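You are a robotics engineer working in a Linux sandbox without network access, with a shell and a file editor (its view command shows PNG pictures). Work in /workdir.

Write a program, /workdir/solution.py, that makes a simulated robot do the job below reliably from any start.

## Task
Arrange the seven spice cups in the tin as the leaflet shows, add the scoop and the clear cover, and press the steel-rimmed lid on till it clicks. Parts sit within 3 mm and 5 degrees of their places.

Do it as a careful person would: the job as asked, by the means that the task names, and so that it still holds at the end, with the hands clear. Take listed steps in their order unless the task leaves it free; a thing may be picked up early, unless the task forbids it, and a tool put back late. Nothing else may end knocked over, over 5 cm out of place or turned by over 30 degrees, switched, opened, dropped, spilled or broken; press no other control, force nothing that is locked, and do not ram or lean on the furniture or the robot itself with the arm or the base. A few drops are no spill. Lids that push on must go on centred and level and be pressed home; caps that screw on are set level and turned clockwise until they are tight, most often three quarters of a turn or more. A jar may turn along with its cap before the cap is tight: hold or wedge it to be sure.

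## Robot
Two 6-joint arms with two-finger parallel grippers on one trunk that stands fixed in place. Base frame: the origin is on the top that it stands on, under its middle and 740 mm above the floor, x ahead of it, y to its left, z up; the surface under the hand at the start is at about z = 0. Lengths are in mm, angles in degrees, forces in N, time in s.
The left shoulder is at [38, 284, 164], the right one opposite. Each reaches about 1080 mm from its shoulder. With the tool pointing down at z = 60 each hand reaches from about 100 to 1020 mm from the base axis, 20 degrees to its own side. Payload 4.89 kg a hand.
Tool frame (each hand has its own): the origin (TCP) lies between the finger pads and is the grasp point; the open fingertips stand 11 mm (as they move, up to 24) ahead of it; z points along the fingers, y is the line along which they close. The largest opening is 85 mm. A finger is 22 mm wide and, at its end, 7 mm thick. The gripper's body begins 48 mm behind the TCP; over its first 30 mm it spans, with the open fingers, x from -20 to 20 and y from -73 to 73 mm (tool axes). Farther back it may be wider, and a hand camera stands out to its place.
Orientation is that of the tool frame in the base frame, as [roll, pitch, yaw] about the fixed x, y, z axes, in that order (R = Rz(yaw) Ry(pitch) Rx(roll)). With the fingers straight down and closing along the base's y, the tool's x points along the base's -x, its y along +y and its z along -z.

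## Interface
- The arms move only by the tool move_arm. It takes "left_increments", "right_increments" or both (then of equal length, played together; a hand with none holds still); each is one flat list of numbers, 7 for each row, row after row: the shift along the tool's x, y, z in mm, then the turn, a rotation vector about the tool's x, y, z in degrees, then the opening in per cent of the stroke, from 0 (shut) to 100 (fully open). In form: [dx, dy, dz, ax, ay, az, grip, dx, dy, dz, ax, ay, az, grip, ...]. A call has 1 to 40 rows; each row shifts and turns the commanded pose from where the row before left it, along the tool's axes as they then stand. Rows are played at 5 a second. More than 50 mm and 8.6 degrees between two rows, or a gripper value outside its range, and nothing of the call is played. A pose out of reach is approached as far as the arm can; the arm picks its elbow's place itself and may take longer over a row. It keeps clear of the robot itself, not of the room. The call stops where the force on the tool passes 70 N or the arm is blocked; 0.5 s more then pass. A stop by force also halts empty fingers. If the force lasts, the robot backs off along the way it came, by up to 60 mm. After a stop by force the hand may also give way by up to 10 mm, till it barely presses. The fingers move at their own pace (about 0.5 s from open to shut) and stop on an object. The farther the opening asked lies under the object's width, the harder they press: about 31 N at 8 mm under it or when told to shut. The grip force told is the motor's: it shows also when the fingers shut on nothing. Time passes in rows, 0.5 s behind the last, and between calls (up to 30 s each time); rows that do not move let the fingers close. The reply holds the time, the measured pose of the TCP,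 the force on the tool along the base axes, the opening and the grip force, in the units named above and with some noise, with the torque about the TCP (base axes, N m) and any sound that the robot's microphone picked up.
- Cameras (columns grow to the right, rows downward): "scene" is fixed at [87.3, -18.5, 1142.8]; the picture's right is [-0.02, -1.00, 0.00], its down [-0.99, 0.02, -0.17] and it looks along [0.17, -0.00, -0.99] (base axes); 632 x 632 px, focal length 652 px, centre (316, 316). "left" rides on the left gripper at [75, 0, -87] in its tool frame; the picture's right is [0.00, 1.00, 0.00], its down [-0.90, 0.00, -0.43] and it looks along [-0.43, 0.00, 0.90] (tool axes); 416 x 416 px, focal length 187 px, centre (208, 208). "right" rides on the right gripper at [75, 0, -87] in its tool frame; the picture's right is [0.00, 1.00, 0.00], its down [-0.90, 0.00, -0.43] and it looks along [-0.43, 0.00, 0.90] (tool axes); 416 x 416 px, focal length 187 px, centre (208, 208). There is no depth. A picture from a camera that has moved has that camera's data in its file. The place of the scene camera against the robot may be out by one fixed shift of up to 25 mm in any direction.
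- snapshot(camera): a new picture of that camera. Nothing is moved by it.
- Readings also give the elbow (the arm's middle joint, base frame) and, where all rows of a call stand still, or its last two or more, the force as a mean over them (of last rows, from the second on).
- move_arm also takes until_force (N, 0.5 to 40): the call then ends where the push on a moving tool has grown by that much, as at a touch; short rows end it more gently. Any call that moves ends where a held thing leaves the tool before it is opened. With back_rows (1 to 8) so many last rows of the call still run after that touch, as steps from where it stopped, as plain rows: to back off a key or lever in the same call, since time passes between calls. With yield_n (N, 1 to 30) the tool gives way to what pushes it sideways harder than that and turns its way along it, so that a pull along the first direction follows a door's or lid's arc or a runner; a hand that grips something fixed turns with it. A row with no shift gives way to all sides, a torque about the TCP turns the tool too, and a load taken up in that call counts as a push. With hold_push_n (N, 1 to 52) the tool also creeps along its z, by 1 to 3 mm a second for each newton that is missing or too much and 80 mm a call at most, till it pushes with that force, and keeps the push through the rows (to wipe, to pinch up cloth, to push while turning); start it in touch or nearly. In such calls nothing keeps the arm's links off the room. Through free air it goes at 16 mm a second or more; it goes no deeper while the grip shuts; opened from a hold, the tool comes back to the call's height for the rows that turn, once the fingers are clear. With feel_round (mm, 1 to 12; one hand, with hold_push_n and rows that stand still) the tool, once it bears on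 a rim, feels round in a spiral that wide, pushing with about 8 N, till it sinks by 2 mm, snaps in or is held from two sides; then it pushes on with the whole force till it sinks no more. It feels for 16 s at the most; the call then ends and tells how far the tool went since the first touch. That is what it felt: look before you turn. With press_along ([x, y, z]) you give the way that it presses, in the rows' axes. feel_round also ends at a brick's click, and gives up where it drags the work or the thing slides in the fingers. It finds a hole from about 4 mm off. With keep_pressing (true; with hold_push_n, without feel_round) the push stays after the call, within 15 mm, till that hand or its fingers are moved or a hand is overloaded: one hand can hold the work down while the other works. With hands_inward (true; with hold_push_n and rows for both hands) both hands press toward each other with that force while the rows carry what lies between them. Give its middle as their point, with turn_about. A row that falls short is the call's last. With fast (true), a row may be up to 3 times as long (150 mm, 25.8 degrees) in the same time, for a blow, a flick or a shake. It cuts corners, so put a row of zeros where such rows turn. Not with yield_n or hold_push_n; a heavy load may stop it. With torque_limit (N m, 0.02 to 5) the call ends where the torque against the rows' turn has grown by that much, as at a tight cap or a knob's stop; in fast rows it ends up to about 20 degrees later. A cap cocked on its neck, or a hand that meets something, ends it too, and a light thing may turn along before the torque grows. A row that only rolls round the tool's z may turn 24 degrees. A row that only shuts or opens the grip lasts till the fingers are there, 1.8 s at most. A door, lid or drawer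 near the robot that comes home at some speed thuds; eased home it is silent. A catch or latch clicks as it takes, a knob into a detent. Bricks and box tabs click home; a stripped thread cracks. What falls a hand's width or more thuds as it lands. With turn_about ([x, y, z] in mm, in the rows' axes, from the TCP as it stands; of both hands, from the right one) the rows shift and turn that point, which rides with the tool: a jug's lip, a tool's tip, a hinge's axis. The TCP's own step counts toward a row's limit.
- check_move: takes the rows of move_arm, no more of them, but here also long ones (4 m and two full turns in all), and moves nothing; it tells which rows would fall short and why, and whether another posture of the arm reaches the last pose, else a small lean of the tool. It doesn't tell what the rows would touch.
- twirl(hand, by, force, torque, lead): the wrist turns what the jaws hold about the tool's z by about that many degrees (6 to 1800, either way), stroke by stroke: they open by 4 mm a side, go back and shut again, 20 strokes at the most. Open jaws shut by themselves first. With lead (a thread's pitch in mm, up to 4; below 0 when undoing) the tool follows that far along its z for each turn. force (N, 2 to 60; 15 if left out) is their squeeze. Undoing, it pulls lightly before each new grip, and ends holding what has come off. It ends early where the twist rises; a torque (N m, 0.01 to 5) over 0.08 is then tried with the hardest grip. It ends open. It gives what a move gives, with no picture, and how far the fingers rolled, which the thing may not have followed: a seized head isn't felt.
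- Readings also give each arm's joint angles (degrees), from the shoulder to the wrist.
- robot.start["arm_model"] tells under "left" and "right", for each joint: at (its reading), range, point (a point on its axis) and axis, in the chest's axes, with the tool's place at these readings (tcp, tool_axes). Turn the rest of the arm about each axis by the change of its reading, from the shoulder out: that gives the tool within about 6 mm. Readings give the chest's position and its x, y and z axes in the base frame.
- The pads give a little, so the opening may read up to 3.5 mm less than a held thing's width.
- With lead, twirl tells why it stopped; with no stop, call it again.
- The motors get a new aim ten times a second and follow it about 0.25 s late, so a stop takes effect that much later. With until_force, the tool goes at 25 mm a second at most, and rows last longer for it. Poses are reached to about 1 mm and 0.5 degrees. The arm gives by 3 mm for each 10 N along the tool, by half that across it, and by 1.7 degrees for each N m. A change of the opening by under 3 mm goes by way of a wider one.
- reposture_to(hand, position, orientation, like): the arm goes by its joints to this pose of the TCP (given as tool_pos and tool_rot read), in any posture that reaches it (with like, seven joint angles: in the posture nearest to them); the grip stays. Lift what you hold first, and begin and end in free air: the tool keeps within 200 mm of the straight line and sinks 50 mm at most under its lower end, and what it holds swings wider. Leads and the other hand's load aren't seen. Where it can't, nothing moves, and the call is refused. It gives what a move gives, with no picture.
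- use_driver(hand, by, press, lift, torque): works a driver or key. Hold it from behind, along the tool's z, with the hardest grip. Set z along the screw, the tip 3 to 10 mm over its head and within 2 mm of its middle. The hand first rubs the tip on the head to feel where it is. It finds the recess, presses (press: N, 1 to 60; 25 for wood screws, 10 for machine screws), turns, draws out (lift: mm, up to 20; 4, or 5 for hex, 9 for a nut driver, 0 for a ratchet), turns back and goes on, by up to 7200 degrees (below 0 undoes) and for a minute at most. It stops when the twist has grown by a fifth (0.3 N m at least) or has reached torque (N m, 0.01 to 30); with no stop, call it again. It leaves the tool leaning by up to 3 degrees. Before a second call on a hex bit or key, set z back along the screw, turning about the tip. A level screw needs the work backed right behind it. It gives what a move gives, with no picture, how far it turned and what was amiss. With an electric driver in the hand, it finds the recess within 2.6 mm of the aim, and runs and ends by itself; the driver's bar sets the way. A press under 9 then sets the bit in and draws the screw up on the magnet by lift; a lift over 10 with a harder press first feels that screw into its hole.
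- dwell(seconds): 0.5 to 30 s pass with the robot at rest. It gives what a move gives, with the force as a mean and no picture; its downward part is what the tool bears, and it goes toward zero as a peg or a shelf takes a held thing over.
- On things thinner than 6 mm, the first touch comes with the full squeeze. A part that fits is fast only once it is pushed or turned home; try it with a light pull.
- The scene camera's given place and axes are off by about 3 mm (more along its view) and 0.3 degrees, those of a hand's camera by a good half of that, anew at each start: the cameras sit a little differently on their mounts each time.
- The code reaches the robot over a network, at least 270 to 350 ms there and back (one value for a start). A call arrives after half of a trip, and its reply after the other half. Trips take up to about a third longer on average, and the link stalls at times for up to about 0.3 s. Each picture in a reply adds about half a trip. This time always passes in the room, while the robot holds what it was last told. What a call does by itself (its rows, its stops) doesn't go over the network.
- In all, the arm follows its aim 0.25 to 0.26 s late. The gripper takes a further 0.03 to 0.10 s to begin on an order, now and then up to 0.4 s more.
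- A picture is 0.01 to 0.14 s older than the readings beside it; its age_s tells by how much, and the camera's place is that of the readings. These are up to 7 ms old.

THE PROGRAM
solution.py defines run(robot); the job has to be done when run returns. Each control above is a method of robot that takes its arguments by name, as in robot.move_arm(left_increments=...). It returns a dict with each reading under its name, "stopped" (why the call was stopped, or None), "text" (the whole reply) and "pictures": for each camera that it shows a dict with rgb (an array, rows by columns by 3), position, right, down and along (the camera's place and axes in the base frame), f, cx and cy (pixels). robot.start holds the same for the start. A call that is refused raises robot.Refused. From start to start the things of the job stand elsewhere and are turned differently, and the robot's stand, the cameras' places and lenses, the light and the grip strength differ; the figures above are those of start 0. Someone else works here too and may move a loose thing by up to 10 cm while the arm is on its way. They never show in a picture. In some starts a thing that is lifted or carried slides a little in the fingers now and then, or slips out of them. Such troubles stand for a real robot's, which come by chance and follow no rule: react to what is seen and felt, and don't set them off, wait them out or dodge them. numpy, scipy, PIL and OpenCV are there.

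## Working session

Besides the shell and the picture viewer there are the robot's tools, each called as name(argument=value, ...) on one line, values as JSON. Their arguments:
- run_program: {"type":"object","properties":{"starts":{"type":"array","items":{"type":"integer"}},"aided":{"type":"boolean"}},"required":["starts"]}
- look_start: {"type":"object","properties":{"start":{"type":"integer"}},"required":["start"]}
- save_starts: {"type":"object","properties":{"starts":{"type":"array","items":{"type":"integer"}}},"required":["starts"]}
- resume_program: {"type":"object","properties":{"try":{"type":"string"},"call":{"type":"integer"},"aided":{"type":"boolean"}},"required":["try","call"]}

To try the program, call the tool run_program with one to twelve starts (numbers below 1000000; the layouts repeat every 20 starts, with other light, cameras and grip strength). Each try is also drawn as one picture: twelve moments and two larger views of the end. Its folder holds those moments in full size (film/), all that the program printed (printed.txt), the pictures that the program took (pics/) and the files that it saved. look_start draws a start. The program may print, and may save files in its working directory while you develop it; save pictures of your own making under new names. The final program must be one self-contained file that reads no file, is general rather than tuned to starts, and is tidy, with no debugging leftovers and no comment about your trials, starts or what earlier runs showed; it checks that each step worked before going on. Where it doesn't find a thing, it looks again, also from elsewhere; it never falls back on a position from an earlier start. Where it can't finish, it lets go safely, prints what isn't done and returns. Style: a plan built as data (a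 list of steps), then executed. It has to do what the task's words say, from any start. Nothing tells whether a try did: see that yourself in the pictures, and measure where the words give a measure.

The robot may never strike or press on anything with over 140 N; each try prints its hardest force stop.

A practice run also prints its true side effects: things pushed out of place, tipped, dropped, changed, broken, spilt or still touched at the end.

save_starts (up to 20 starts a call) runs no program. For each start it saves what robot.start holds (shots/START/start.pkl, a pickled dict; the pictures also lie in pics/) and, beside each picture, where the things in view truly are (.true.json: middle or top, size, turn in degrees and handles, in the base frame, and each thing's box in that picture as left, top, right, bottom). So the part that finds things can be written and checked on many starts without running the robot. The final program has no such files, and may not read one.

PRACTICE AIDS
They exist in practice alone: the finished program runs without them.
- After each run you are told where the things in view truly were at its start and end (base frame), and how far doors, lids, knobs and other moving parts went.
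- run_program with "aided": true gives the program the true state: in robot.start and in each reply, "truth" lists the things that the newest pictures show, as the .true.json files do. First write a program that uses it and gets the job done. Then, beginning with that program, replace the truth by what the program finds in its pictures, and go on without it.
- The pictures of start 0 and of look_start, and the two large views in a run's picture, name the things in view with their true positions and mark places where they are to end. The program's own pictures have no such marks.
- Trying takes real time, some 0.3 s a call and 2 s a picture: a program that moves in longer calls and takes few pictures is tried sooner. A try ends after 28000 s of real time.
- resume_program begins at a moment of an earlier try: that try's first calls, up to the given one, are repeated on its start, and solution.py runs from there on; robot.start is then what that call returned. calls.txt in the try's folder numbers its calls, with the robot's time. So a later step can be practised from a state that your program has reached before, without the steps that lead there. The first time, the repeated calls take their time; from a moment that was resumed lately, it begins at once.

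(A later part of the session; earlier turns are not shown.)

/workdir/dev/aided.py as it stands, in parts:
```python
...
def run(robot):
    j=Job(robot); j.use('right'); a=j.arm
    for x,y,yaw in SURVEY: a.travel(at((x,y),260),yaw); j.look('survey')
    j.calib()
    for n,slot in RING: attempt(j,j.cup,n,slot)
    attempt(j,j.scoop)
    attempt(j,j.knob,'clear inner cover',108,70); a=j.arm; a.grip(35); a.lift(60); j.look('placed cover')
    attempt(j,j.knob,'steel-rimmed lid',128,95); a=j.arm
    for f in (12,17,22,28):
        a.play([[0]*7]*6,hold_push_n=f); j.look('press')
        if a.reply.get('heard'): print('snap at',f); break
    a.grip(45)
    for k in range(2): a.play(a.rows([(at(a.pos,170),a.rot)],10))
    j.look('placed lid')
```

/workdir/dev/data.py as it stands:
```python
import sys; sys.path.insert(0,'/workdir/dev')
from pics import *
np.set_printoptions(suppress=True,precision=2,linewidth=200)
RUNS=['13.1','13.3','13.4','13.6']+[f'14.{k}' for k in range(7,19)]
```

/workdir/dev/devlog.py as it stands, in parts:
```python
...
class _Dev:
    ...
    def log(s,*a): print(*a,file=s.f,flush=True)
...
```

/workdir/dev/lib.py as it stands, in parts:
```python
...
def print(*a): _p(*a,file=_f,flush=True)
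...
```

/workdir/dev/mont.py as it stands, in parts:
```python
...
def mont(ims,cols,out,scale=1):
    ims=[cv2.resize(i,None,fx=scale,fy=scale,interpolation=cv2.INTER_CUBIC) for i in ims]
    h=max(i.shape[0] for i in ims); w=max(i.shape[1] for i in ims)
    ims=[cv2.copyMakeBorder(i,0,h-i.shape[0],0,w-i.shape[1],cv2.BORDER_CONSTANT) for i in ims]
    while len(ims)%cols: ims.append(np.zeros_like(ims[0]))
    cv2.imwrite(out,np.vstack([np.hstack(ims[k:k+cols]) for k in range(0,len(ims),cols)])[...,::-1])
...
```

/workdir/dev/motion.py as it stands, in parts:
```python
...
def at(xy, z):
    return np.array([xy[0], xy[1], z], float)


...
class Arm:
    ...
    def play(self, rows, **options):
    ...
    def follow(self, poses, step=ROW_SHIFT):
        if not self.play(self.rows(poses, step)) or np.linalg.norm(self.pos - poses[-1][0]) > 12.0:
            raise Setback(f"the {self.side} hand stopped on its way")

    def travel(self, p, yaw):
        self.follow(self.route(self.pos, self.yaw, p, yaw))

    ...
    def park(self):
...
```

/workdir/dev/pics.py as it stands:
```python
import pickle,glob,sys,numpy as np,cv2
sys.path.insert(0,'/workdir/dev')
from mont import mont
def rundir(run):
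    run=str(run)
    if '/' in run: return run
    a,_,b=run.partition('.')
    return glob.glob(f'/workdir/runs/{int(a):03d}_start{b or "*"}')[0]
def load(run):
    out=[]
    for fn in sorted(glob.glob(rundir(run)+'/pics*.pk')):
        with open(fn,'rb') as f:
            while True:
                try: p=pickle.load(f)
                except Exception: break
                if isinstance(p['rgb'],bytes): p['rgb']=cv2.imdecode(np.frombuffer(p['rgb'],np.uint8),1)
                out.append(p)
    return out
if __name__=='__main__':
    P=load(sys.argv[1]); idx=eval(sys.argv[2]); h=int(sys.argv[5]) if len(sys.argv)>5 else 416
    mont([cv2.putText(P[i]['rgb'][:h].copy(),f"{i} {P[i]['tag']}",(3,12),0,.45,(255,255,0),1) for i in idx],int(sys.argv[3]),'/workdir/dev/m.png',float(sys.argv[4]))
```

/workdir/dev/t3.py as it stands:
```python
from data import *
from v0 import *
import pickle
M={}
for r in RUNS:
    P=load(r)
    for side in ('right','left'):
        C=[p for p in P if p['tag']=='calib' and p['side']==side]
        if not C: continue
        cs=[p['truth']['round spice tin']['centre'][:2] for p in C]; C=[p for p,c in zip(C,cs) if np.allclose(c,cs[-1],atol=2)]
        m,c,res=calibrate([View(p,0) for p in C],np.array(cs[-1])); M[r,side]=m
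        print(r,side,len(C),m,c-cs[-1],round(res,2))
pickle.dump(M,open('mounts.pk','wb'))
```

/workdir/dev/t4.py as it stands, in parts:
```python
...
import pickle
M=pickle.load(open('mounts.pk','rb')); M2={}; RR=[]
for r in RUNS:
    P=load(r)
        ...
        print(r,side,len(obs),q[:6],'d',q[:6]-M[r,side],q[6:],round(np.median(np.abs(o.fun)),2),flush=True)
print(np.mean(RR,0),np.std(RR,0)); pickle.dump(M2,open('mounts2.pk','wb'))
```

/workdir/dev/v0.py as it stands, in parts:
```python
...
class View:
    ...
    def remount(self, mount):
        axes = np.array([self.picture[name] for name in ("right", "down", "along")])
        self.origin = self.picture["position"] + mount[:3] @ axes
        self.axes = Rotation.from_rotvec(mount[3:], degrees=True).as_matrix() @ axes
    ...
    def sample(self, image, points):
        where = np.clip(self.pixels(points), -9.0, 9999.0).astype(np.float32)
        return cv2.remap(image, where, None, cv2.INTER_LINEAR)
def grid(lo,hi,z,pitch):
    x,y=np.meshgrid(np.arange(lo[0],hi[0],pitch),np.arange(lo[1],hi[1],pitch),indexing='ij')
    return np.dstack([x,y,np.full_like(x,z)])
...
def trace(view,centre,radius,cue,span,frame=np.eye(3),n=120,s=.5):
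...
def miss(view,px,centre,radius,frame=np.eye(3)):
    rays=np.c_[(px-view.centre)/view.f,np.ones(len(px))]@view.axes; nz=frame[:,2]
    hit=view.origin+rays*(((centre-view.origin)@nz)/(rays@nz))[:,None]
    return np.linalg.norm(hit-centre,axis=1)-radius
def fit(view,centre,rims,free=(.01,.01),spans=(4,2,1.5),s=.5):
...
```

run_program(starts=[16,17], aided=true)

```text
start 16: the program ran to its end; ended at 37 s after 12 calls; force stops 0; side effects: none; picture: runs/017_start16/film.png
truly, at the start (base frame, mm): round spice tin middle [324.0, 58.0, 36.0], turned -95.0 degrees; salt cup middle [399.0, 226.0, 25.0], turned 90.0 degrees; turmeric cup middle [221.0, 315.0, 25.0], turned 90.0 degrees; mustard seed cup middle [399.0, 404.0, 25.0], turned 90.0 degrees; chilli cup middle [221.0, 226.0, 25.0], turned 90.0 degrees; fennel cup middle [163.0, 116.0, 21.0], turned 95.0 degrees; cumin cup middle [399.0, 315.0, 25.0], turned 90.0 degrees; sesame cup middle [310.0, 404.0, 25.0], turned 90.0 degrees; spice scoop middle [62.0, 273.0, 8.0], turned 105.0 degrees; clear inner cover middle [237.0, -177.0, 15.0], turned 90.0 degrees; steel-rimmed lid middle [445.0, -178.0, 23.0], turned 90.0 degrees; spice tin leaflet middle [579.0, 216.0, 133.0], turned -88.0 degrees; yellow dishcloth middle [440.0, 606.0, 18.0]; long maroon tray middle [345.0, -177.0, 7.0], turned -90.0 degrees; square blue tray middle [310.0, 315.0, 7.0], turned -90.0 degrees; red checked cloth middle [252.0, 620.0, 24.0]
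truly, at the end (base frame, mm): round spice tin middle [324.0, 58.0, 36.0], turned -95.0 degrees; salt cup middle [399.0, 226.0, 25.0], turned 90.0 degrees; turmeric cup middle [221.0, 315.0, 25.0], turned 90.0 degrees; mustard seed cup middle [399.0, 404.0, 25.0], turned 90.0 degrees; chilli cup middle [221.0, 226.0, 25.0], turned 90.0 degrees; fennel cup middle [163.0, 116.0, 21.0], turned 95.0 degrees; cumin cup middle [399.0, 315.0, 25.0], turned 90.0 degrees; sesame cup middle [310.0, 404.0, 25.0], turned 90.0 degrees; spice scoop middle [62.0, 273.0, 8.0], turned 105.0 degrees; clear inner cover middle [237.0, -177.0, 15.0], turned 90.0 degrees; steel-rimmed lid middle [445.0, -178.0, 23.0], turned 90.0 degrees; long maroon tray middle [345.0, -177.0, 7.0], turned -90.0 degrees; teal t-shirt middle [319.0, -518.0, 32.0]; stone mortar middle [650.0, -390.0, 45.0], turned -90.0 degrees
[-0.4 -0.6 -1.5] [-0.2  0.2  0. ] | [-0.1  0.7  2.5] [-0.1 -0.1  0.1] | [-2.2  1.8  0.2] [ 0.1  0.2 -0.2] | [-2.   0.7 -0.3] [ 0.   0.1 -0. ] | [-1.7 -0.9  0.5] [-0.1 -0.1  0.2] | [-1.2 -0.7  0.8] [-0.1  0.1 -0.1] | [1.3 0.1 0.6] [ 0.1 -0.  -0.1] | 
105 right hand would fall short: row 8 (row 8: the arm would meet the other arm; short by 54.0 mm and 0.0 degrees; no clear posture reaches the last pose from here; it does with the tool turned by [4.0, -14.0, 0.0] degrees about the base axes)
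-75 right hand would fall short: row 8 (row 8: the arm would meet the other arm; short by 125.0 mm and 0.0 degrees; no clear posture reaches the last pose from here; it does with the tool turned by [29.0, 8.0, 0.0] degrees about the base axes)
direct right hand would fall short: row 3 (row 3: the arm would meet the other arm; short by 65.0 mm and 0.0 degrees; no clear posture reaches the last pose from here; it does with the tool turned by [4.0, -14.0, 0.0] degrees about the base axes)
right hand would fall short: row 8, 9 (row 8: the arm would meet the other arm; short by 54.0 mm and 0.0 degrees; another posture of the arm reaches the last pose)

start 17: the program ran to its end; ended at 41 s after 32 calls; force stops 0; side effects: none; picture: runs/017_start17/film.png
truly, at the start (base frame, mm): round spice tin middle [159.0, -205.0, 36.0], turned 102.0 degrees; salt cup middle [400.0, -120.0, 21.0], turned 72.0 degrees; turmeric cup middle [327.0, 67.0, 25.0], turned 46.0 degrees; mustard seed cup middle [451.0, 168.0, 25.0], turned 91.0 degrees; chilli cup middle [462.0, -247.0, 21.0], turned 36.0 degrees; fennel cup middle [273.0, 166.0, 25.0], turned 91.0 degrees; cumin cup middle [440.0, 5.0, 25.0], turned -124.0 degrees; sesame cup middle [362.0, 167.0, 25.0], turned 91.0 degrees; spice scoop middle [153.0, 74.0, 8.0], turned -53.0 degrees; clear inner cover middle [296.0, -451.0, 15.0], turned 91.0 degrees; steel-rimmed lid middle [504.0, -449.0, 23.0], turned 91.0 degrees; spice tin leaflet middle [650.0, -26.0, 133.0], turned -89.0 degrees; long maroon tray middle [404.0, -450.0, 7.0], turned -89.0 degrees; square blue tray middle [363.0, 78.0, 7.0], turned -89.0 degrees
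truly, at the end (base frame, mm): round spice tin middle [159.0, -205.0, 36.0], turned 102.0 degrees; salt cup middle [400.0, -120.0, 21.0], turned 72.0 degrees; turmeric cup middle [327.0, 67.0, 25.0], turned 46.0 degrees; mustard seed cup middle [451.0, 168.0, 25.0], turned 91.0 degrees; chilli cup middle [462.0, -247.0, 21.0], turned 36.0 degrees; fennel cup middle [273.0, 166.0, 25.0], turned 91.0 degrees; cumin cup middle [440.0, 5.0, 25.0], turned -124.0 degrees; sesame cup middle [362.0, 167.0, 25.0], turned 91.0 degrees; spice scoop middle [153.0, 74.0, 8.0], turned -53.0 degrees; clear inner cover middle [296.0, -451.0, 15.0], turned 91.0 degrees; steel-rimmed lid middle [504.0, -449.0, 23.0], turned 91.0 degrees; long maroon tray middle [404.0, -450.0, 7.0], turned -89.0 degrees; square blue tray middle [363.0, 78.0, 7.0], turned -89.0 degrees; spice tin leaflet middle [650.0, -26.0, 133.0], turned -89.0 degrees
[-0.3  0.1  0.3] [ 0.  -0.1 -0. ] | [-0.1 -0.5 -0.2] [-0.2  0.  -0.1] | [-0.6  0.9 -0. ] [ 0.1  0.3 -0. ] | [-1.8 -0.3  0. ] [-0.1  0.1 -0.1] | [-0.2  0.1  0.2] [-0.2  0.1  0.1] | [ 0.2 -0.6 -1.2] [-0.1  0.1 -0.1] | [ 1.4 -0.1  0.1] [-0.1  0.1  0. ] | 
0 right hand would fall short: row 8 (row 8: the arm would meet the robot's body; short by 5.0 mm and 0.0 degrees; no clear posture reaches the last pos | ok
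30 right hand would fall short: row 8 (row 8: the arm would meet the robot's body; short by 5.0 mm and 0.0 degrees; no clear posture reaches the last pos | ok
60 right hand would fall short: row 8 (row 8: the arm would meet the robot's body; short by 4.0 mm and 0.0 degrees; no clear posture reaches the last pos | ok
90 right hand would fall short: row 8 (row 8: the arm would meet the robot's body; short by 4.0 mm and 0.0 degrees; no clear posture reaches the last pos | ok
120 right hand would fall short: row 8 (row 8: the arm would meet the robot's body; short by 4.0 mm and 0.0 degrees; no clear posture reaches the last pos | ok
150 right hand would fall short: row 8 (row 8: the arm would meet the robot's body; short by 5.0 mm and 0.0 degrees; no clear posture reaches the last pos | ok
180 right hand would fall short: row 8 (row 8: the arm would meet the robot's body; short by 5.0 mm and 0.0 degrees; no clear posture reaches the last pos | ok
210 right hand would fall short: row 8 (row 8: the arm would meet the robot's body; short by 4.0 mm and 0.0 degrees; no clear posture reaches the last pos | right hand would fall short: row 7, 8 (row 7: joint 6 at its end (1 is at the shoulder); short by 2.0 mm and 4.0 degrees; another posture of the arm r
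240 right hand would fall short: row 8 (row 8: the arm would meet the robot's body; short by 4.0 mm and 0.0 degrees; no clear posture reaches the last pos | ok
270 right hand would fall short: row 8 (row 8: the arm would meet the robot's body; short by 4.0 mm and 0.0 degrees; no clear posture reaches the last pos | ok
300 right hand would fall short: row 8 (row 8: the arm would meet the robot's body; short by 4.0 mm and 0.0 degrees; no clear posture reaches the last pos | ok
330 right hand would fall short: row 8 (row 8: the arm would meet the robot's body; short by 5.0 mm and 0.0 degrees; no clear posture reaches the last pos | ok
```

```bash
cd /workdir/dev && echo "RUNS2=['15.2','15.14','15.22','15.34','15.19','15.20','15.25','15.27']" >> data.py && sed -i 's/^for r in RUNS:/for r in RUNS+RUNS2:/' t3.py t4.py && export OMP_NUM_THREADS=1 && python3 t3.py | tail -16 | cut -c1-100 && (python3 t4.py | tail -1) && cat > t6.py <<'E'
from data import *
from v0 import *
import pickle
M=pickle.load(open('mounts.pk','rb')); M2=pickle.load(open('mounts2.pk','rb')); ims=[]
for r in ['13.3','14.9','14.12','14.15','14.17','14.18','15.22','15.25','15.19']:
    P=load(r); row=[]; n='spice scoop'
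    S=[p for p in P if p['tag']=='survey' and n in p['truth']]
    S=sorted(S,key=lambda p:np.linalg.norm(p['position']-p['truth'][n]['centre']))[:2]; S=(S+S)[:2]
    for p in S+[p for p in P if p['tag'].endswith(n) and not p['tag'].startswith(('low','bring'))]:
        if n not in p['truth'] or (r,p['side']) not in M: continue
        T=p['truth'][n]; v=View(p,p['width'],M[r,p['side']]); G=grid((-36,-36),(36,36),0,.33)
        G=G@Rotation.from_euler('z',T['yaw'],degrees=True).as_matrix().T+np.array(T['centre'])+np.r_[M2[r,p['side']][6:8],7.5]
        row.append(cv2.putText((v.sample(v.rgb,G)*255).astype(np.uint8),r+' '+p['tag'][:6],(3,12),0,.45,(255,255,0),1))
    ims+=(row+[row[0]*0]*8)[:8]
mont(ims,8,'m.png',1)
E
python3 t6.py
```

```text
15.2 right 4 [-0.13 -2.44  0.16  0.38  0.03  0.02] [1.1  0.24] 0.17
15.2 left 4 [ 1.1  -1.61 -4.94  0.01  0.01  0.01] [ 0.52 -0.84] 0.19
15.14 right 4 [-1.72 -1.5  -2.18  0.08  0.1   0.02] [-0.8  -0.69] 0.19
15.14 left 4 [-0.63  1.04 -2.02 -0.02  0.13  0.02] [0.17 0.79] 0.19
15.22 right 4 [-1.39 -0.63 -0.84  0.05 -0.01 -0.01] [-0.22 -0.82] 0.18
15.22 left 4 [ 0.34  0.41 -1.71  0.06  0.11  0.03] [0.93 0.07] 0.18
15.34 right 4 [ 0.8  -1.7  -1.45  0.03 -0.04  0.01] [ 0.44 -0.69] 0.19
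15.34 left 4 [-1.14 -0.21 -2.29 -0.03  0.04  0.01] [-0.06  0.  ] 0.18
15.19 right 4 [ 2.1   1.08 -1.72  0.43 -0.03 -0.  ] [-0.35  1.13] 0.18
15.19 left 4 [ 0.49 -0.58 -2.81  0.02  0.34  0.04] [0.86 0.38] 0.19
15.20 right 3 [ 0.06  0.73  2.71 -0.46 -0.16 -0.03] [0.77 0.17] 0.17
15.20 left 4 [ 0.02 -1.93 -2.83  0.44  0.07  0.03] [0.65 1.2 ] 0.2
15.25 right 4 [-0.04 -2.9   1.18  0.29  0.   -0.02] [-0.64  0.22] 0.18
15.25 left 4 [ 0.99  0.34  0.02 -0.2   0.08  0.03] [ 0.75 -0.65] 0.18
15.27 right 4 [ 0.54  0.64 -3.93 -0.05 -0.05 -0.01] [-0.63 -0.12] 0.18
15.27 left 4 [ 1.55 -0.12 -1.62  0.18  0.12  0.  ] [0.53 0.15] 0.19
[ 0.01  0.69 -1.59 -0.03  0.02  0.01 -0.04  0.   27.93 92.07] [0.97 1.13 2.18 0.12 0.13 0.12 0.59 0.56 0.07 0.18]
```

View /workdir/dev/m.png

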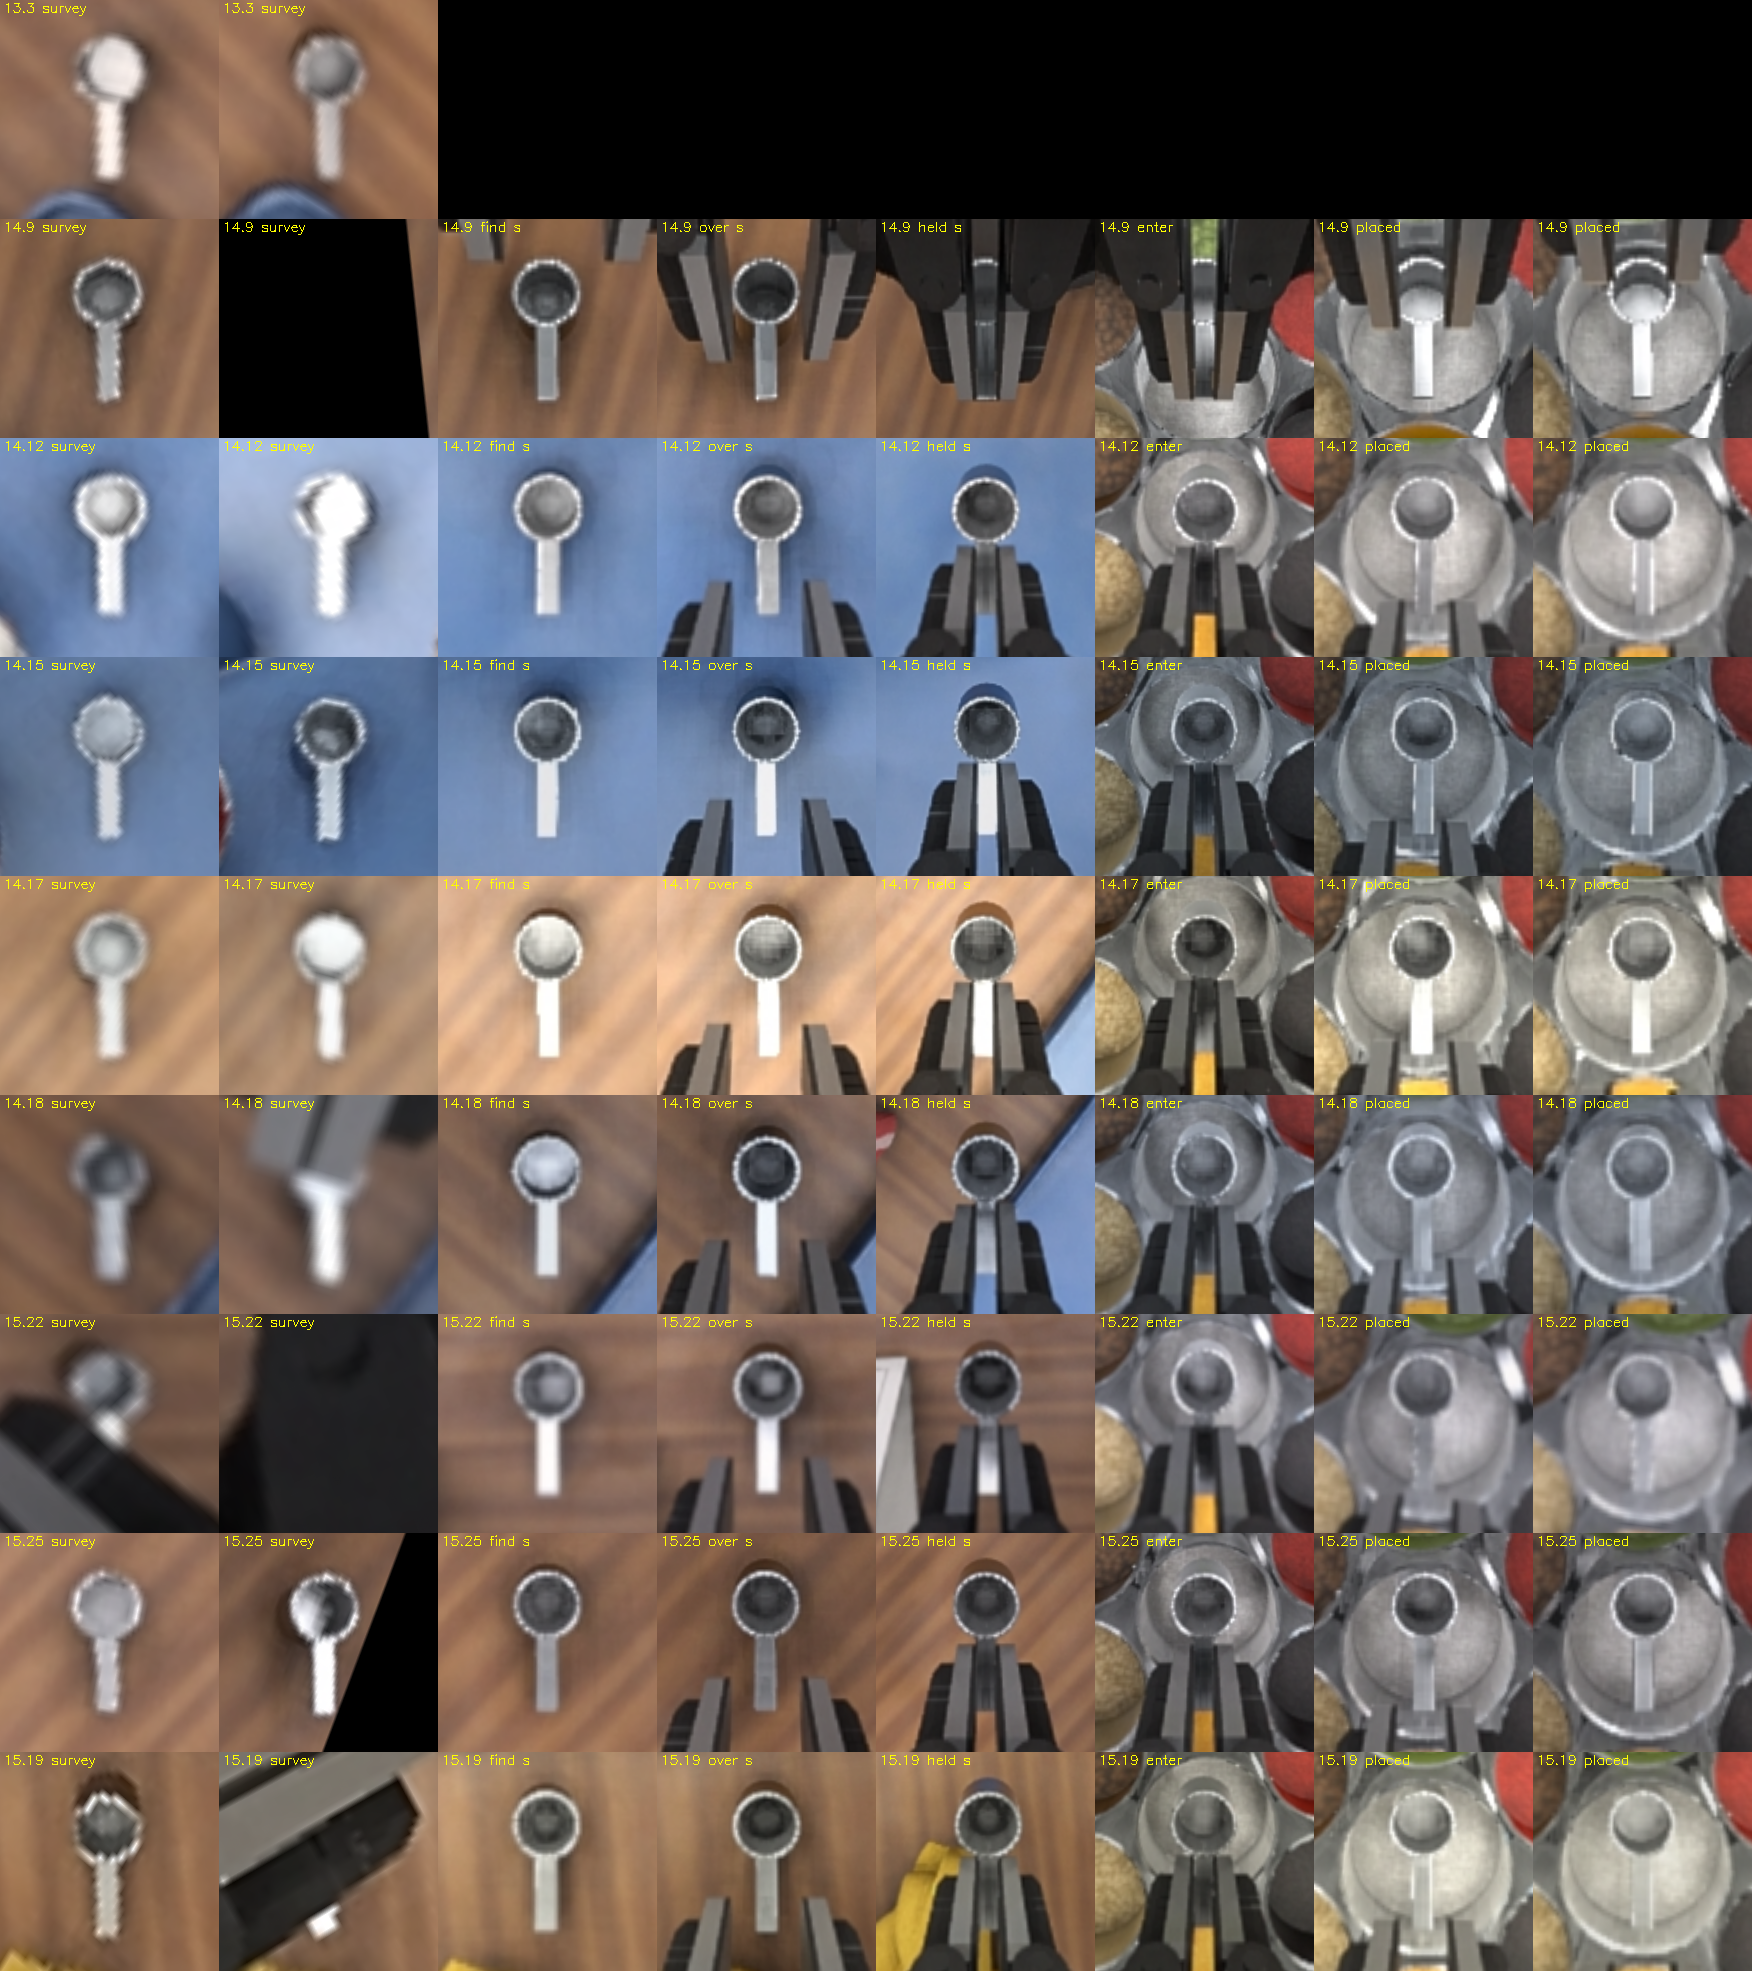

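```bash
cd /workdir/dev && cat > t7.py <<'E'
from data import *
from v0 import *
import pickle
ims=[]
for r in ['14.9','14.16','15.20']:
    P=load(r)
    for p in P:
        if p['tag'] in [f'{t} {n}' for t in('find','over','enter') for n in('clear inner cover','steel-rimmed lid')]+['placed cover','placed lid']:
            ims.append(cv2.putText(p['rgb'][:330].copy(),r+' '+p['tag'],(3,12),0,.45,(255,255,0),1))
mont(ims[:20],4,'m.png',1.1)
E
python3 t7.py; cat > t8.py <<'E'
from data import *
from v0 import *
import pickle,collections
M=pickle.load(open('mounts.pk','rb')); C=collections.defaultdict(list)
for r in RUNS+RUNS2:
    for p in load(r):
        t,_,n=p['tag'].partition(' ')
        if t not in('survey','find','check','over') or (r,p['side']) not in M: continue
        v=View(p,p['width'],M[r,p['side']])
        for k,T in p['truth'].items():
            if 'cup' not in k: continue
            c=np.r_[T['centre'][:2],T['foot_top_z'][1]]; d=c-v.origin
            if np.hypot(*d[:2])>abs(d[2])*.75 or c[2]>47 or 'lid' in n or 'cover' in n: continue
            G=grid((-17,-17),(18,18),0,3)+c
            if v.sample(v.clear,G).min()<1: continue
            L,a,b=np.median(v.sample(v.lab,G).reshape(-1,3),0)
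            C[k].append([np.log(L+16),a/(L+16),b/(L+16)])
for k,c in C.items(): c=np.array(c); print(k.ljust(18),len(c),c.mean(0),c.std(0),np.percentile(c,1,0),np.percentile(c,99,0))
pickle.dump(dict(C),open('/tmp/col.pk','wb'))
E
python3 t8.py
```

```text
salt cup           57 [4.58 0.01 0.03] [0.09 0.02 0.04] [ 4.35 -0.02 -0.04] [4.75 0.05 0.1 ]
turmeric cup       74 [4.36 0.15 0.69] [0.13 0.04 0.03] [4.1  0.04 0.57] [4.6  0.23 0.72]
mustard seed cup   45 [3.68 0.03 0.02] [0.11 0.02 0.04] [ 3.44  0.01 -0.06] [3.89 0.09 0.09]
cumin cup          75 [3.88 0.13 0.25] [0.1  0.02 0.04] [3.71 0.09 0.19] [4.13 0.21 0.32]
sesame cup         58 [4.37 0.03 0.31] [0.11 0.02 0.04] [ 4.2  -0.01  0.24] [4.67 0.11 0.37]
fennel cup         87 [ 4.15 -0.2   0.39] [0.13 0.02 0.03] [ 3.89 -0.24  0.33] [ 4.42 -0.12  0.43]
chilli cup         87 [3.99 0.68 0.41] [0.11 0.02 0.04] [3.74 0.64 0.34] [4.22 0.74 0.49]
```

View /workdir/dev/m.png

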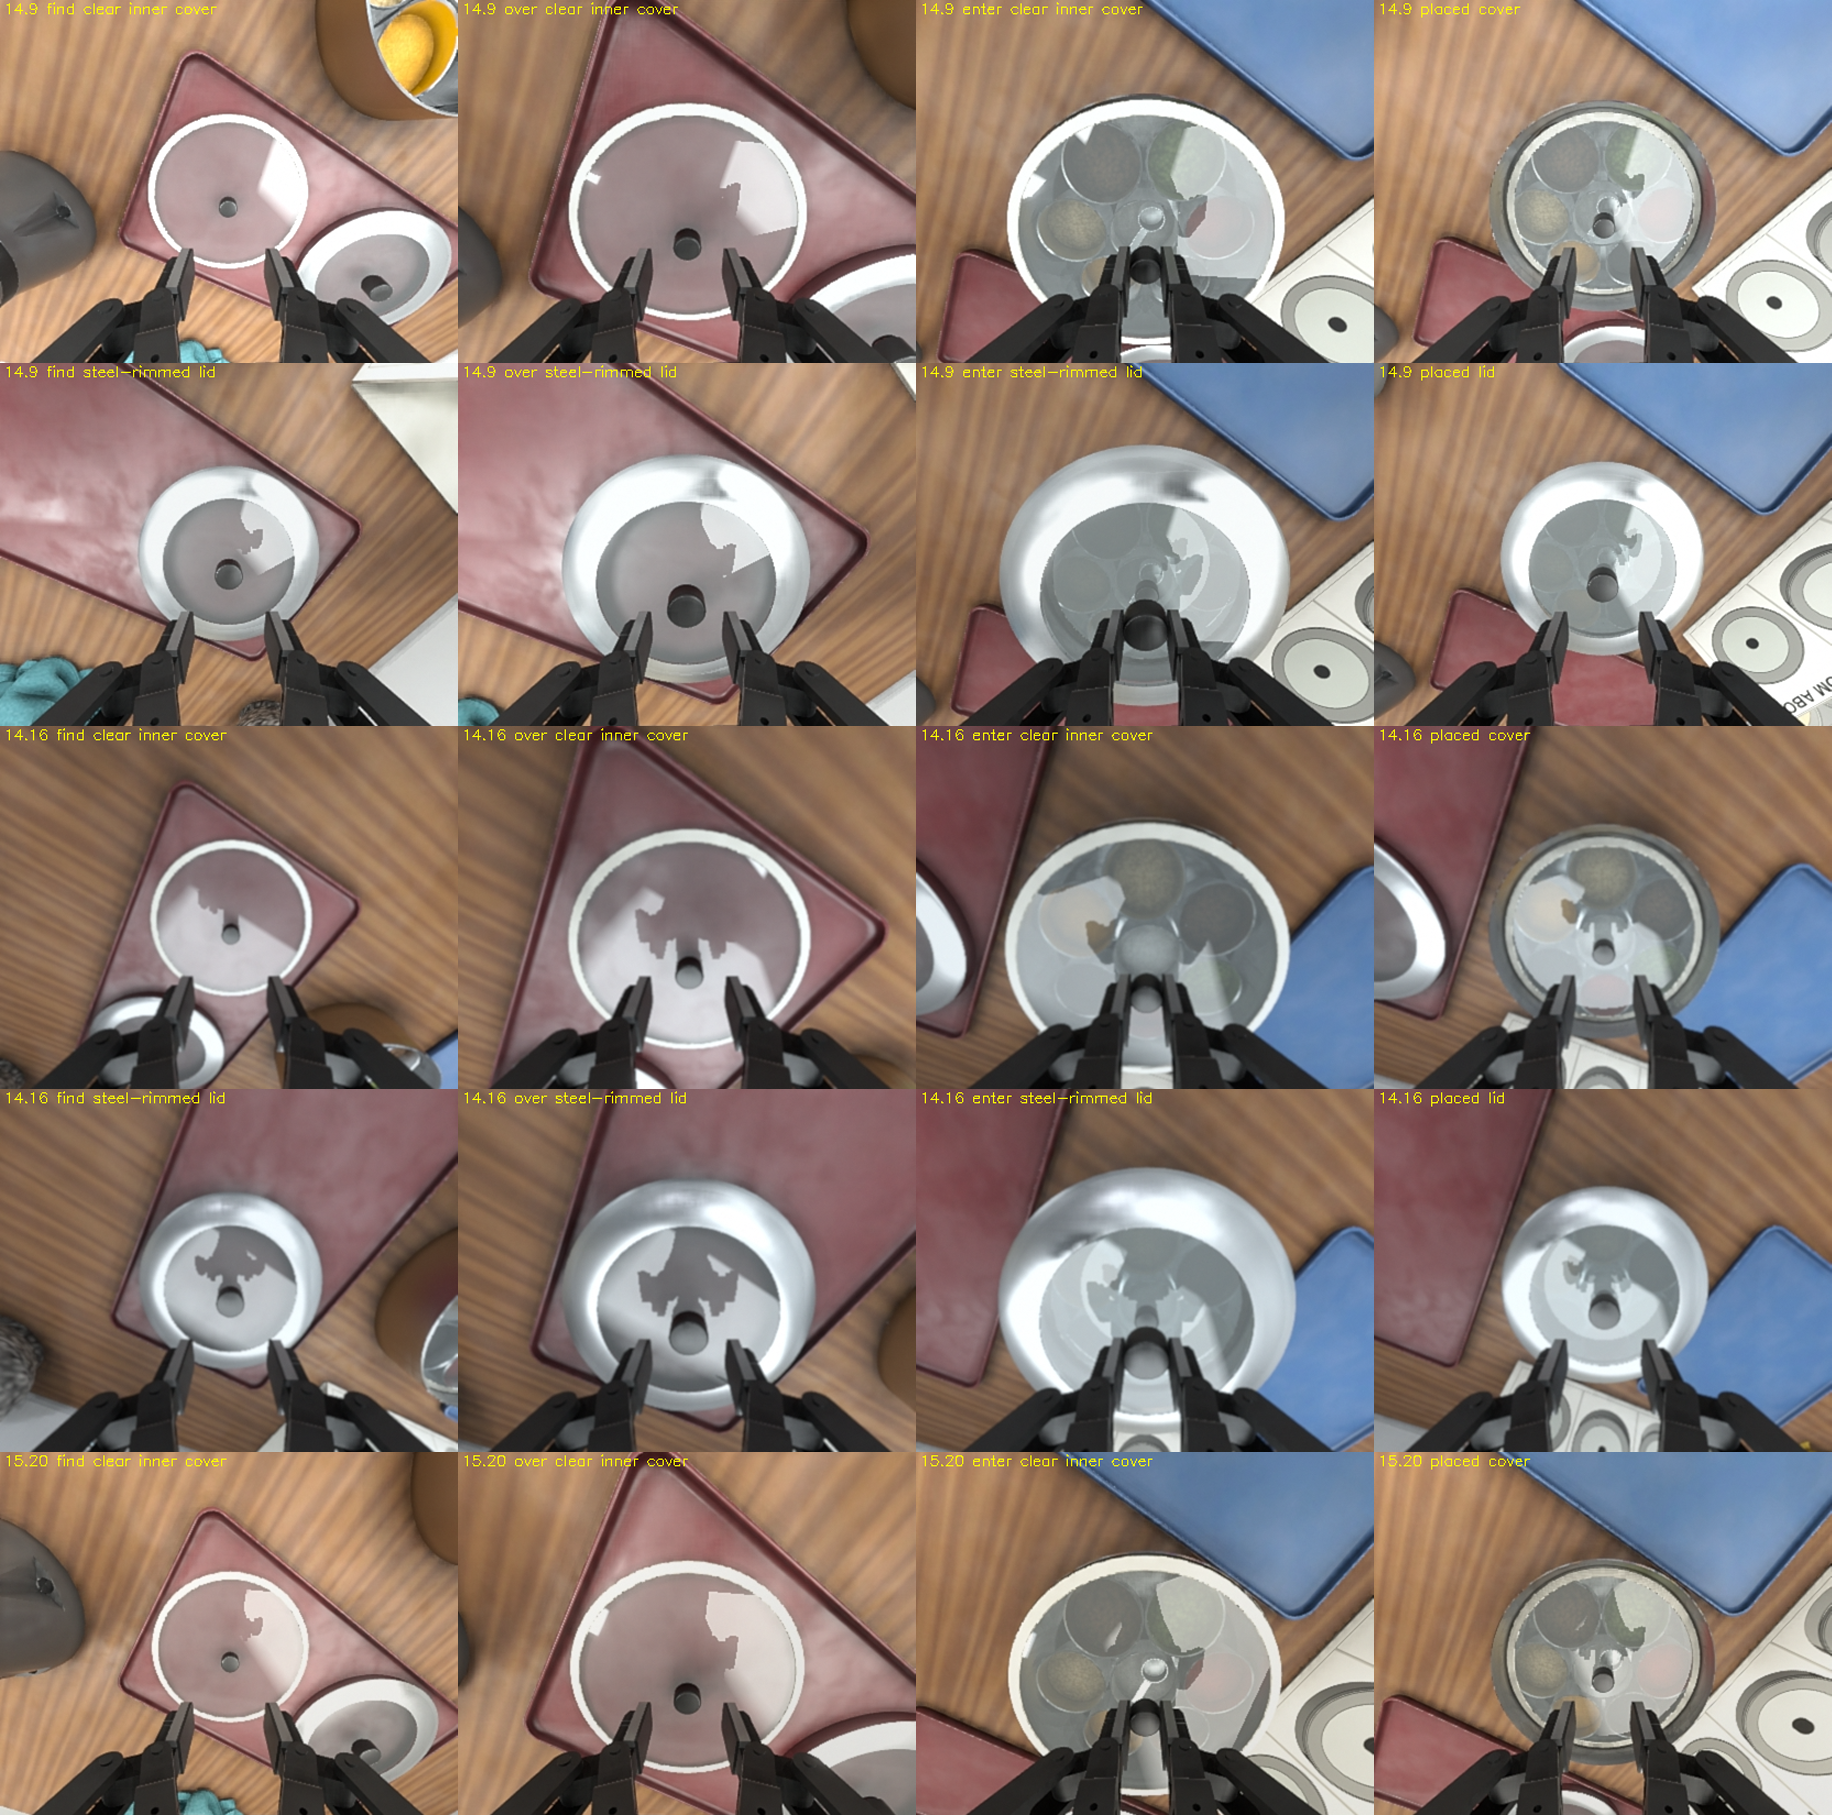

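```bash
cd /workdir/dev && cat > t9.py <<'E'
from data import *
from v0 import *
import pickle
M=pickle.load(open('mounts.pk','rb')); M2=pickle.load(open('mounts2.pk','rb')); O=[]
for r in RUNS+RUNS2:
    for p in load(r):
        t,_,n=p['tag'].partition(' ')
        if t in('find','over','held') and n in('clear inner cover','steel-rimmed lid','spice scoop') and (r,p['side']) in M and n in p['truth']:
            T=p['truth'][n]; c=np.r_[T['centre'][:2]+M2[r,p['side']][6:8],T['foot_top_z'][0]]
            if 'scoop' in n: c[:2]-=12*np.array([np.cos(np.radians(T['yaw'])),np.sin(np.radians(T['yaw']))])
            O.append((n,t,View(p,p['width'],M[r,p['side']]),c,T['foot_top_z']))
for n,R,h,cue in(('clear inner cover',88,2,cue_down),('clear inner cover',82,3,cue_up),('steel-rimmed lid',96,14,cue_chroma),('steel-rimmed lid',96,14,cue_edge),('steel-rimmed lid',68,22,cue_up),('spice scoop',10.3,15.5,cue_mix),('spice scoop',10.3,15.5,cue_ridge)):
    q=np.array([R,h],float); S=[o for o in O if o[0]==n and o[1]!='held']
    for span in ((5,3,2,2) if R>20 else (2,1.5)):
        tr=[trace(v,c+[0,0,q[1]],q[0],cue,span,s=.5) for _,_,v,c,_ in S]
        o=least_squares(lambda q:np.concatenate([w*miss(v,px,c+[0,0,q[1]],q[0]) for (px,w),(_,_,v,c,_) in zip(tr,S)]),q,loss='cauchy',f_scale=.6); q=o.x
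    E=np.array([fit(v,c+[0,0,q[1]],[(q[0],0,cue)],spans=(3,2,1.5) if R>20 else (2,1.5))[0]-c-[0,0,q[1]] for _,_,v,c,_ in S])
    H=np.array([fit(v,c+[0,0,q[1]],[(q[0],0,cue)],(8,.01),spans=(3,2,1.5))[0]-c-[0,0,q[1]] for k,t,v,c,_ in O if k==n and t=='held'])
    print(n,cue.__name__,q,np.median(np.abs(o.fun)).round(2),S[0][4],'| sd',E.std(0),np.abs(E).max(),'| held',H.mean(0),H.std(0))
E
python3 t9.py
```

```text
clear inner cover cue_down [88.36  3.2 ] 0.2 [4.0, 25.0] | sd [0.37 0.29 0.  ] 0.8574432514076875 | held [-0.02 -0.    0.07] [0.46 0.33 0.33]
clear inner cover cue_up [81.91  3.14] 0.21 [4.0, 25.0] | sd [0.36 0.24 0.  ] 0.9001669825483987 | held [0.23 0.2  0.32] [0.42 0.34 0.45]
steel-rimmed lid cue_chroma [96.4  14.24] 0.25 [4.0, 42.0] | sd [0.42 0.36 0.  ] 1.1934041869065481 | held [ 0.26  0.08 -0.3 ] [0.42 0.28 0.51]
steel-rimmed lid cue_edge [95.76 14.58] 0.28 [4.0, 42.0] | sd [0.42 0.33 0.  ] 0.9821582094734822 | held [-0.05  0.01 -0.2 ] [0.43 0.29 0.56]
steel-rimmed lid cue_up [69.86 15.81] 0.2 [4.0, 42.0] | sd [0.35 0.31 0.  ] 0.8269674596399739 | held [-0.02  0.03  0.35] [0.44 0.27 0.55]
spice scoop cue_mix [10.36 15.24] 0.28 [0.0, 16.0] | sd [0.33 0.35 0.  ] 0.8269521130608553 | held [ 0.02 -0.08 -0.13] [0.38 0.47 0.56]
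spice scoop cue_ridge [10.33 15.45] 0.27 [0.0, 16.0] | sd [0.34 0.36 0.  ] 1.0235675227417804 | held [0.   0.02 0.32] [0.38 0.44 0.54]
```

```bash
cd /workdir && grep -A22 'find fennel' runs/015_start25/log.txt | cut -c1-170; echo; cat runs/01[345]*/log.txt | grep TOUCH | awk '{print $5,$6, $9}' | tr -d '[]' | head -0; cat runs/01[345]*/log.txt | grep "until_force': 4" | grep TOUCH | grep -v ' w 19.[0-9] [23]\| w 2[78]' | cut -c1-150 | head -20
cat > dev/probe10.py <<'E'
def run(robot):
    a=Arm(robot,'right'); l=Arm(robot,'left'); a.opening=0; l.park()
    def err(): return (a.pos-a.aim).round(1)
    for x,y,z,yaw in [(450,-330,260,0),(480,-70,130,60),(420,250,120,40),(300,310,160,120),(170,200,130,30),(230,0,130,-80),(300,-220,130,0),(430,260,130,40),(170,200,130,30)]:
        a.travel(at((x,y),z),yaw); print(err(),end=' ')
        a.play([[0]*7]*2); print(err(),end=' ')
        for k in range(3): a.follow([(a.aim+[0,0,-8],a.aim_rot)],4); print(err(),end=' ')
        print()
E
cat dev/devlog.py dev/motion.py dev/probe10.py > solution.py
```

```text
  pic 39 find fennel cup
  m 209.5 l 5  [271.2 427.9  77.4] -0.1 w 20.0 0.0 F [0.1, 0.6, 0.2] 
  m 210.5 l 1  [271.4 429.5  80.4] -0.1 w 20.0 0.0 F [0.0, 0.5, -0.2] 
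  pic 40 over fennel cup
  m 213.3 l 9 {'until_force': 4} [270.9 431.3  64.7] -0.1 w 20.0 0.1 F [0.2, 0.7, -0.3]  left hand out of reach, approached as far as the arm can=row 7 (row 7: the arm wo
  m 214.8 l 2  [270.9 431.3  64.8] -0.1 w 4.7 34.3 F [0.1, 0.0, 0.5]  left_mean force=[-0.03, -0.04, -0.11]
    T fennel cup [271.0, 405.0, 25.0] 90.0 1
  pic 41 gripped fennel cup
  m 217.4 l 6  [270.2 431.7 123.9] -0.1 w 4.7 34.5 F [-0.1, -0.1, -1.5] 
    T fennel cup [270.0, 405.0, 84.0] 90.0 1
  pic 42 held fennel cup
  m 222.3 l 17  [401.   96.7 134.5] -100.3 w 4.7 33.9 F [-0.5, -1.0, 0.1] 
    T fennel cup [375.0, 102.0, 95.0] -10.0 0
  pic 43 bring fennel cup
  m 224.4 l 4  [398.8  97.8 101.4] -99.7 w 4.7 34.2 F [1.2, -2.0, -0.1] 
  m 225.5 l 1  [400.   96.  100.8] -100.2 w 4.7 34.0 F [-0.1, 0.7, -0.4] 
  m 226.6 l 1  [399.3  95.7 102.5] -99.9 w 4.7 34.3 F [0.4, -0.3, -1.0] 
  m 227.8 l 1  [398.8  96.4  99.9] -99.8 w 4.7 34.1 F [-0.2, 0.0, -0.7] 
  m 228.8 l 1  [399.2  95.5 101.8] -100.3 w 4.7 34.5 F [0.1, 0.4, 0.1] 
    T salt cup [375.0, 42.0, 25.0] 74.0 0
    T fennel cup [373.0, 100.0, 62.0] -10.0 1
  pic 44 enter fennel cup
  m 233.1 l 15 {'until_force': 4} [400.3  97.5  64.7] -100.2 w 4.7 34.8 F [-0.9, 0.8, 1.0] stopped in row 14 (left hand): TOUCH's lin

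  m 324.3 l 16 {'until_force': 4} [408.3 -52.7  65.7] -39.8 w 4.7 33.3 F [-0.1, -0.5, 0.7] stopped in row 16 (left hand): TOUCH's lin
  m 326.1 l 7 {'until_force': 4} [205.4 131.6  36.9] 41.9 w 19.7 0.0 F [0.6, 0.0, 1.2] stopped in row 7 (left hand): TOUCH's line
  m 377.9 l 19 {'until_force': 4} [435.7  -2.1  77.4] -60.1 w 19.6 41.7 F [0.3, -0.1, 1.2] stopped in row 17 (left hand): TOUCH's lin
  m 365.4 l 19 {'until_force': 4} [ 371.3 -121.9   77.2] -59.9 w 19.5 41.7 F [-0.7, 0.4, 0.2] stopped in row 18 (left hand): TOUCH's lin
  m 202.1 l 15 {'until_force': 4} [402.2  96.9  64.3] -100.2 w 4.7 38.5 F [-0.7, -0.3, 0.2] stopped in row 15 (left hand): TOUCH's lin
  m 406.3 r 19 {'until_force': 4} [374.3  39.4  76.1] 29.9 w 19.8 40.8 F [-0.2, -0.1, 0.0] stopped in row 18 (right hand): TOUCH's li
  m 86.3 r 15 {'until_force': 4} [382.6  15.7  66.5] 45.0 w 4.8 37.0 F [-0.3, -0.3, -0.3] stopped in row 15 (right hand): TOUCH's li
  m 442.5 l 20 {'until_force': 4} [399.4  -2.6  80. ] -60.4 w 19.5 40.6 F [-0.5, 1.0, 0.5] stopped in row 18 (left hand): TOUCH's lin
  m 410.3 r 19 {'until_force': 4} [326.8  57.4  76.3] 29.8 w 19.5 44.0 F [-0.6, 0.3, 0.1] stopped in row 18 (right hand): TOUCH's li
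  m 397.6 l 20 {'until_force': 4} [343.3 -46.4  77.1] -60.0 w 19.7 44.8 F [-0.9, -0.1, 1.2] stopped in row 19 (left hand): TOUCH's lin
  m 419.2 l 19 {'until_force': 4} [390.  -53.5  77.7] -59.7 w 19.5 42.1 F [0.3, 0.0, 0.4] stopped in row 17 (left hand): TOUCH's lin
  m 472.0 l 20 {'until_force': 4} [401.8 -76.3  77.2] -59.8 w 19.5 40.2 F [-0.1, -0.6, 0.1] stopped in row 20 (left hand): TOUCH's lin
  m 235.0 r 15 {'until_force': 4} [400.2  51.5  59.4] 80.0 w 4.8 30.1 F [0.6, -1.0, 0.9] stopped in row 15 (right hand): TOUCH's li
  m 233.1 l 15 {'until_force': 4} [400.3  97.5  64.7] -100.2 w 4.7 34.8 F [-0.9, 0.8, 1.0] stopped in row 14 (left hand): TOUCH's lin
  m 77.0 r 14 {'until_force': 4} [ 378.2 -145.3   59.6] 45.4 w 4.8 21.6 F [0.4, -0.2, 0.2] stopped in row 14 (right hand): TOUCH's li
```

run_program(starts=[16], aided=true)

```text
start 16: the program ran to its end; ended at 87 s after 46 calls; force stops 0; side effects: none; picture: runs/018_start16/film.png
truly, at the start (base frame, mm): round spice tin middle [324.0, 58.0, 36.0], turned -95.0 degrees; salt cup middle [399.0, 226.0, 25.0], turned 90.0 degrees; turmeric cup middle [221.0, 315.0, 25.0], turned 90.0 degrees; mustard seed cup middle [399.0, 404.0, 25.0], turned 90.0 degrees; chilli cup middle [221.0, 226.0, 25.0], turned 90.0 degrees; fennel cup middle [163.0, 116.0, 21.0], turned 95.0 degrees; cumin cup middle [399.0, 315.0, 25.0], turned 90.0 degrees; sesame cup middle [310.0, 404.0, 25.0], turned 90.0 degrees; spice scoop middle [62.0, 273.0, 8.0], turned 105.0 degrees; clear inner cover middle [237.0, -177.0, 15.0], turned 90.0 degrees; steel-rimmed lid middle [445.0, -178.0, 23.0], turned 90.0 degrees; spice tin leaflet middle [579.0, 216.0, 133.0], turned -88.0 degrees; yellow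 dishcloth middle [440.0, 606.0, 18.0]; long maroon tray middle [345.0, -177.0, 7.0], turned -90.0 degrees; square blue tray middle [310.0, 315.0, 7.0], turned -90.0 degrees; red checked cloth middle [252.0, 620.0, 24.0]
truly, at the end (base frame, mm): round spice tin middle [324.0, 58.0, 36.0], turned -95.0 degrees; salt cup middle [399.0, 226.0, 25.0], turned 90.0 degrees; turmeric cup middle [221.0, 315.0, 25.0], turned 90.0 degrees; mustard seed cup middle [399.0, 404.0, 25.0], turned 90.0 degrees; chilli cup middle [269.0, 252.0, 25.0], turned 88.0 degrees; fennel cup middle [163.0, 116.0, 21.0], turned 95.0 degrees; cumin cup middle [399.0, 315.0, 25.0], turned 90.0 degrees; sesame cup middle [310.0, 404.0, 25.0], turned 90.0 degrees; spice scoop middle [62.0, 273.0, 8.0], turned 105.0 degrees; clear inner cover middle [237.0, -177.0, 15.0], turned 90.0 degrees; steel-rimmed lid middle [445.0, -178.0, 23.0], turned 90.0 degrees; square blue tray middle [310.0, 315.0, 7.0], turned -90.0 degrees; spice tin leaflet middle [579.0, 216.0, 133.0], turned -88.0 degrees; long maroon tray middle [345.0, -177.0, 7.0], turned -90.0 degrees; red checked cloth middle [252.0, 620.0, 24.0]
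[-0.3 -0.1 -2. ] [-0.1  0.2 -2. ] [-0.1  0.3 -0. ] [-0.4  0.   0.1] [-0.7  0.   0.7] 
[-0.4 -1.   0.2] [-0.2 -0.9 -0.2] [ 0.6 -0.4 -0. ] [-0.1  0.5 -0.1] [-0.2  1.4 -0.2] 
[-0.1  1.9  1.2] [0.2 1.5 1.3] [0.6 1.  0.9] [ 0.9 -0.1  0.6] [ 0.6 -0.3  0.2] 
[-0.5 -0.1 -0.2] [-0.3 -0.1 -0.2] [-0.4  0.   0.2] [0.3 0.4 0.3] [ 0.6  0.2 -0.4] 
[-0.8 -1.3  0.2] [-0.8 -1.3  0.6] [ 0.  -0.8 -0. ] [-0.1  0.1  0.6] [-0.2 -0.1 -0.4] 
[ 0.9 -1.4  0.5] [ 0.8 -1.4  0.7] [-0.2  0.4 -0.1] [0.8 0.2 0.4] [0.6 0.3 0.8] 
[-0.7 -1.8 -0.4] [-0.9 -1.6 -0.3] [-0.4 -0.5  0. ] [0.8 0.  1.2] [ 0.4  0.  -0. ] 
[-0.4 -0.  -0.2] [-0.1 -0.4 -0.2] [ 0.7 -1.1 -0.4] [ 0.1 -0.4  0.5] [-0.3 -0.6  1. ] 
[1.2 0.  0.1] [1.6 0.1 0.2] [ 0.8 -0.6  0.8] [-0.5  0.4  0.2] [-0.6  0.1  0.5]
```

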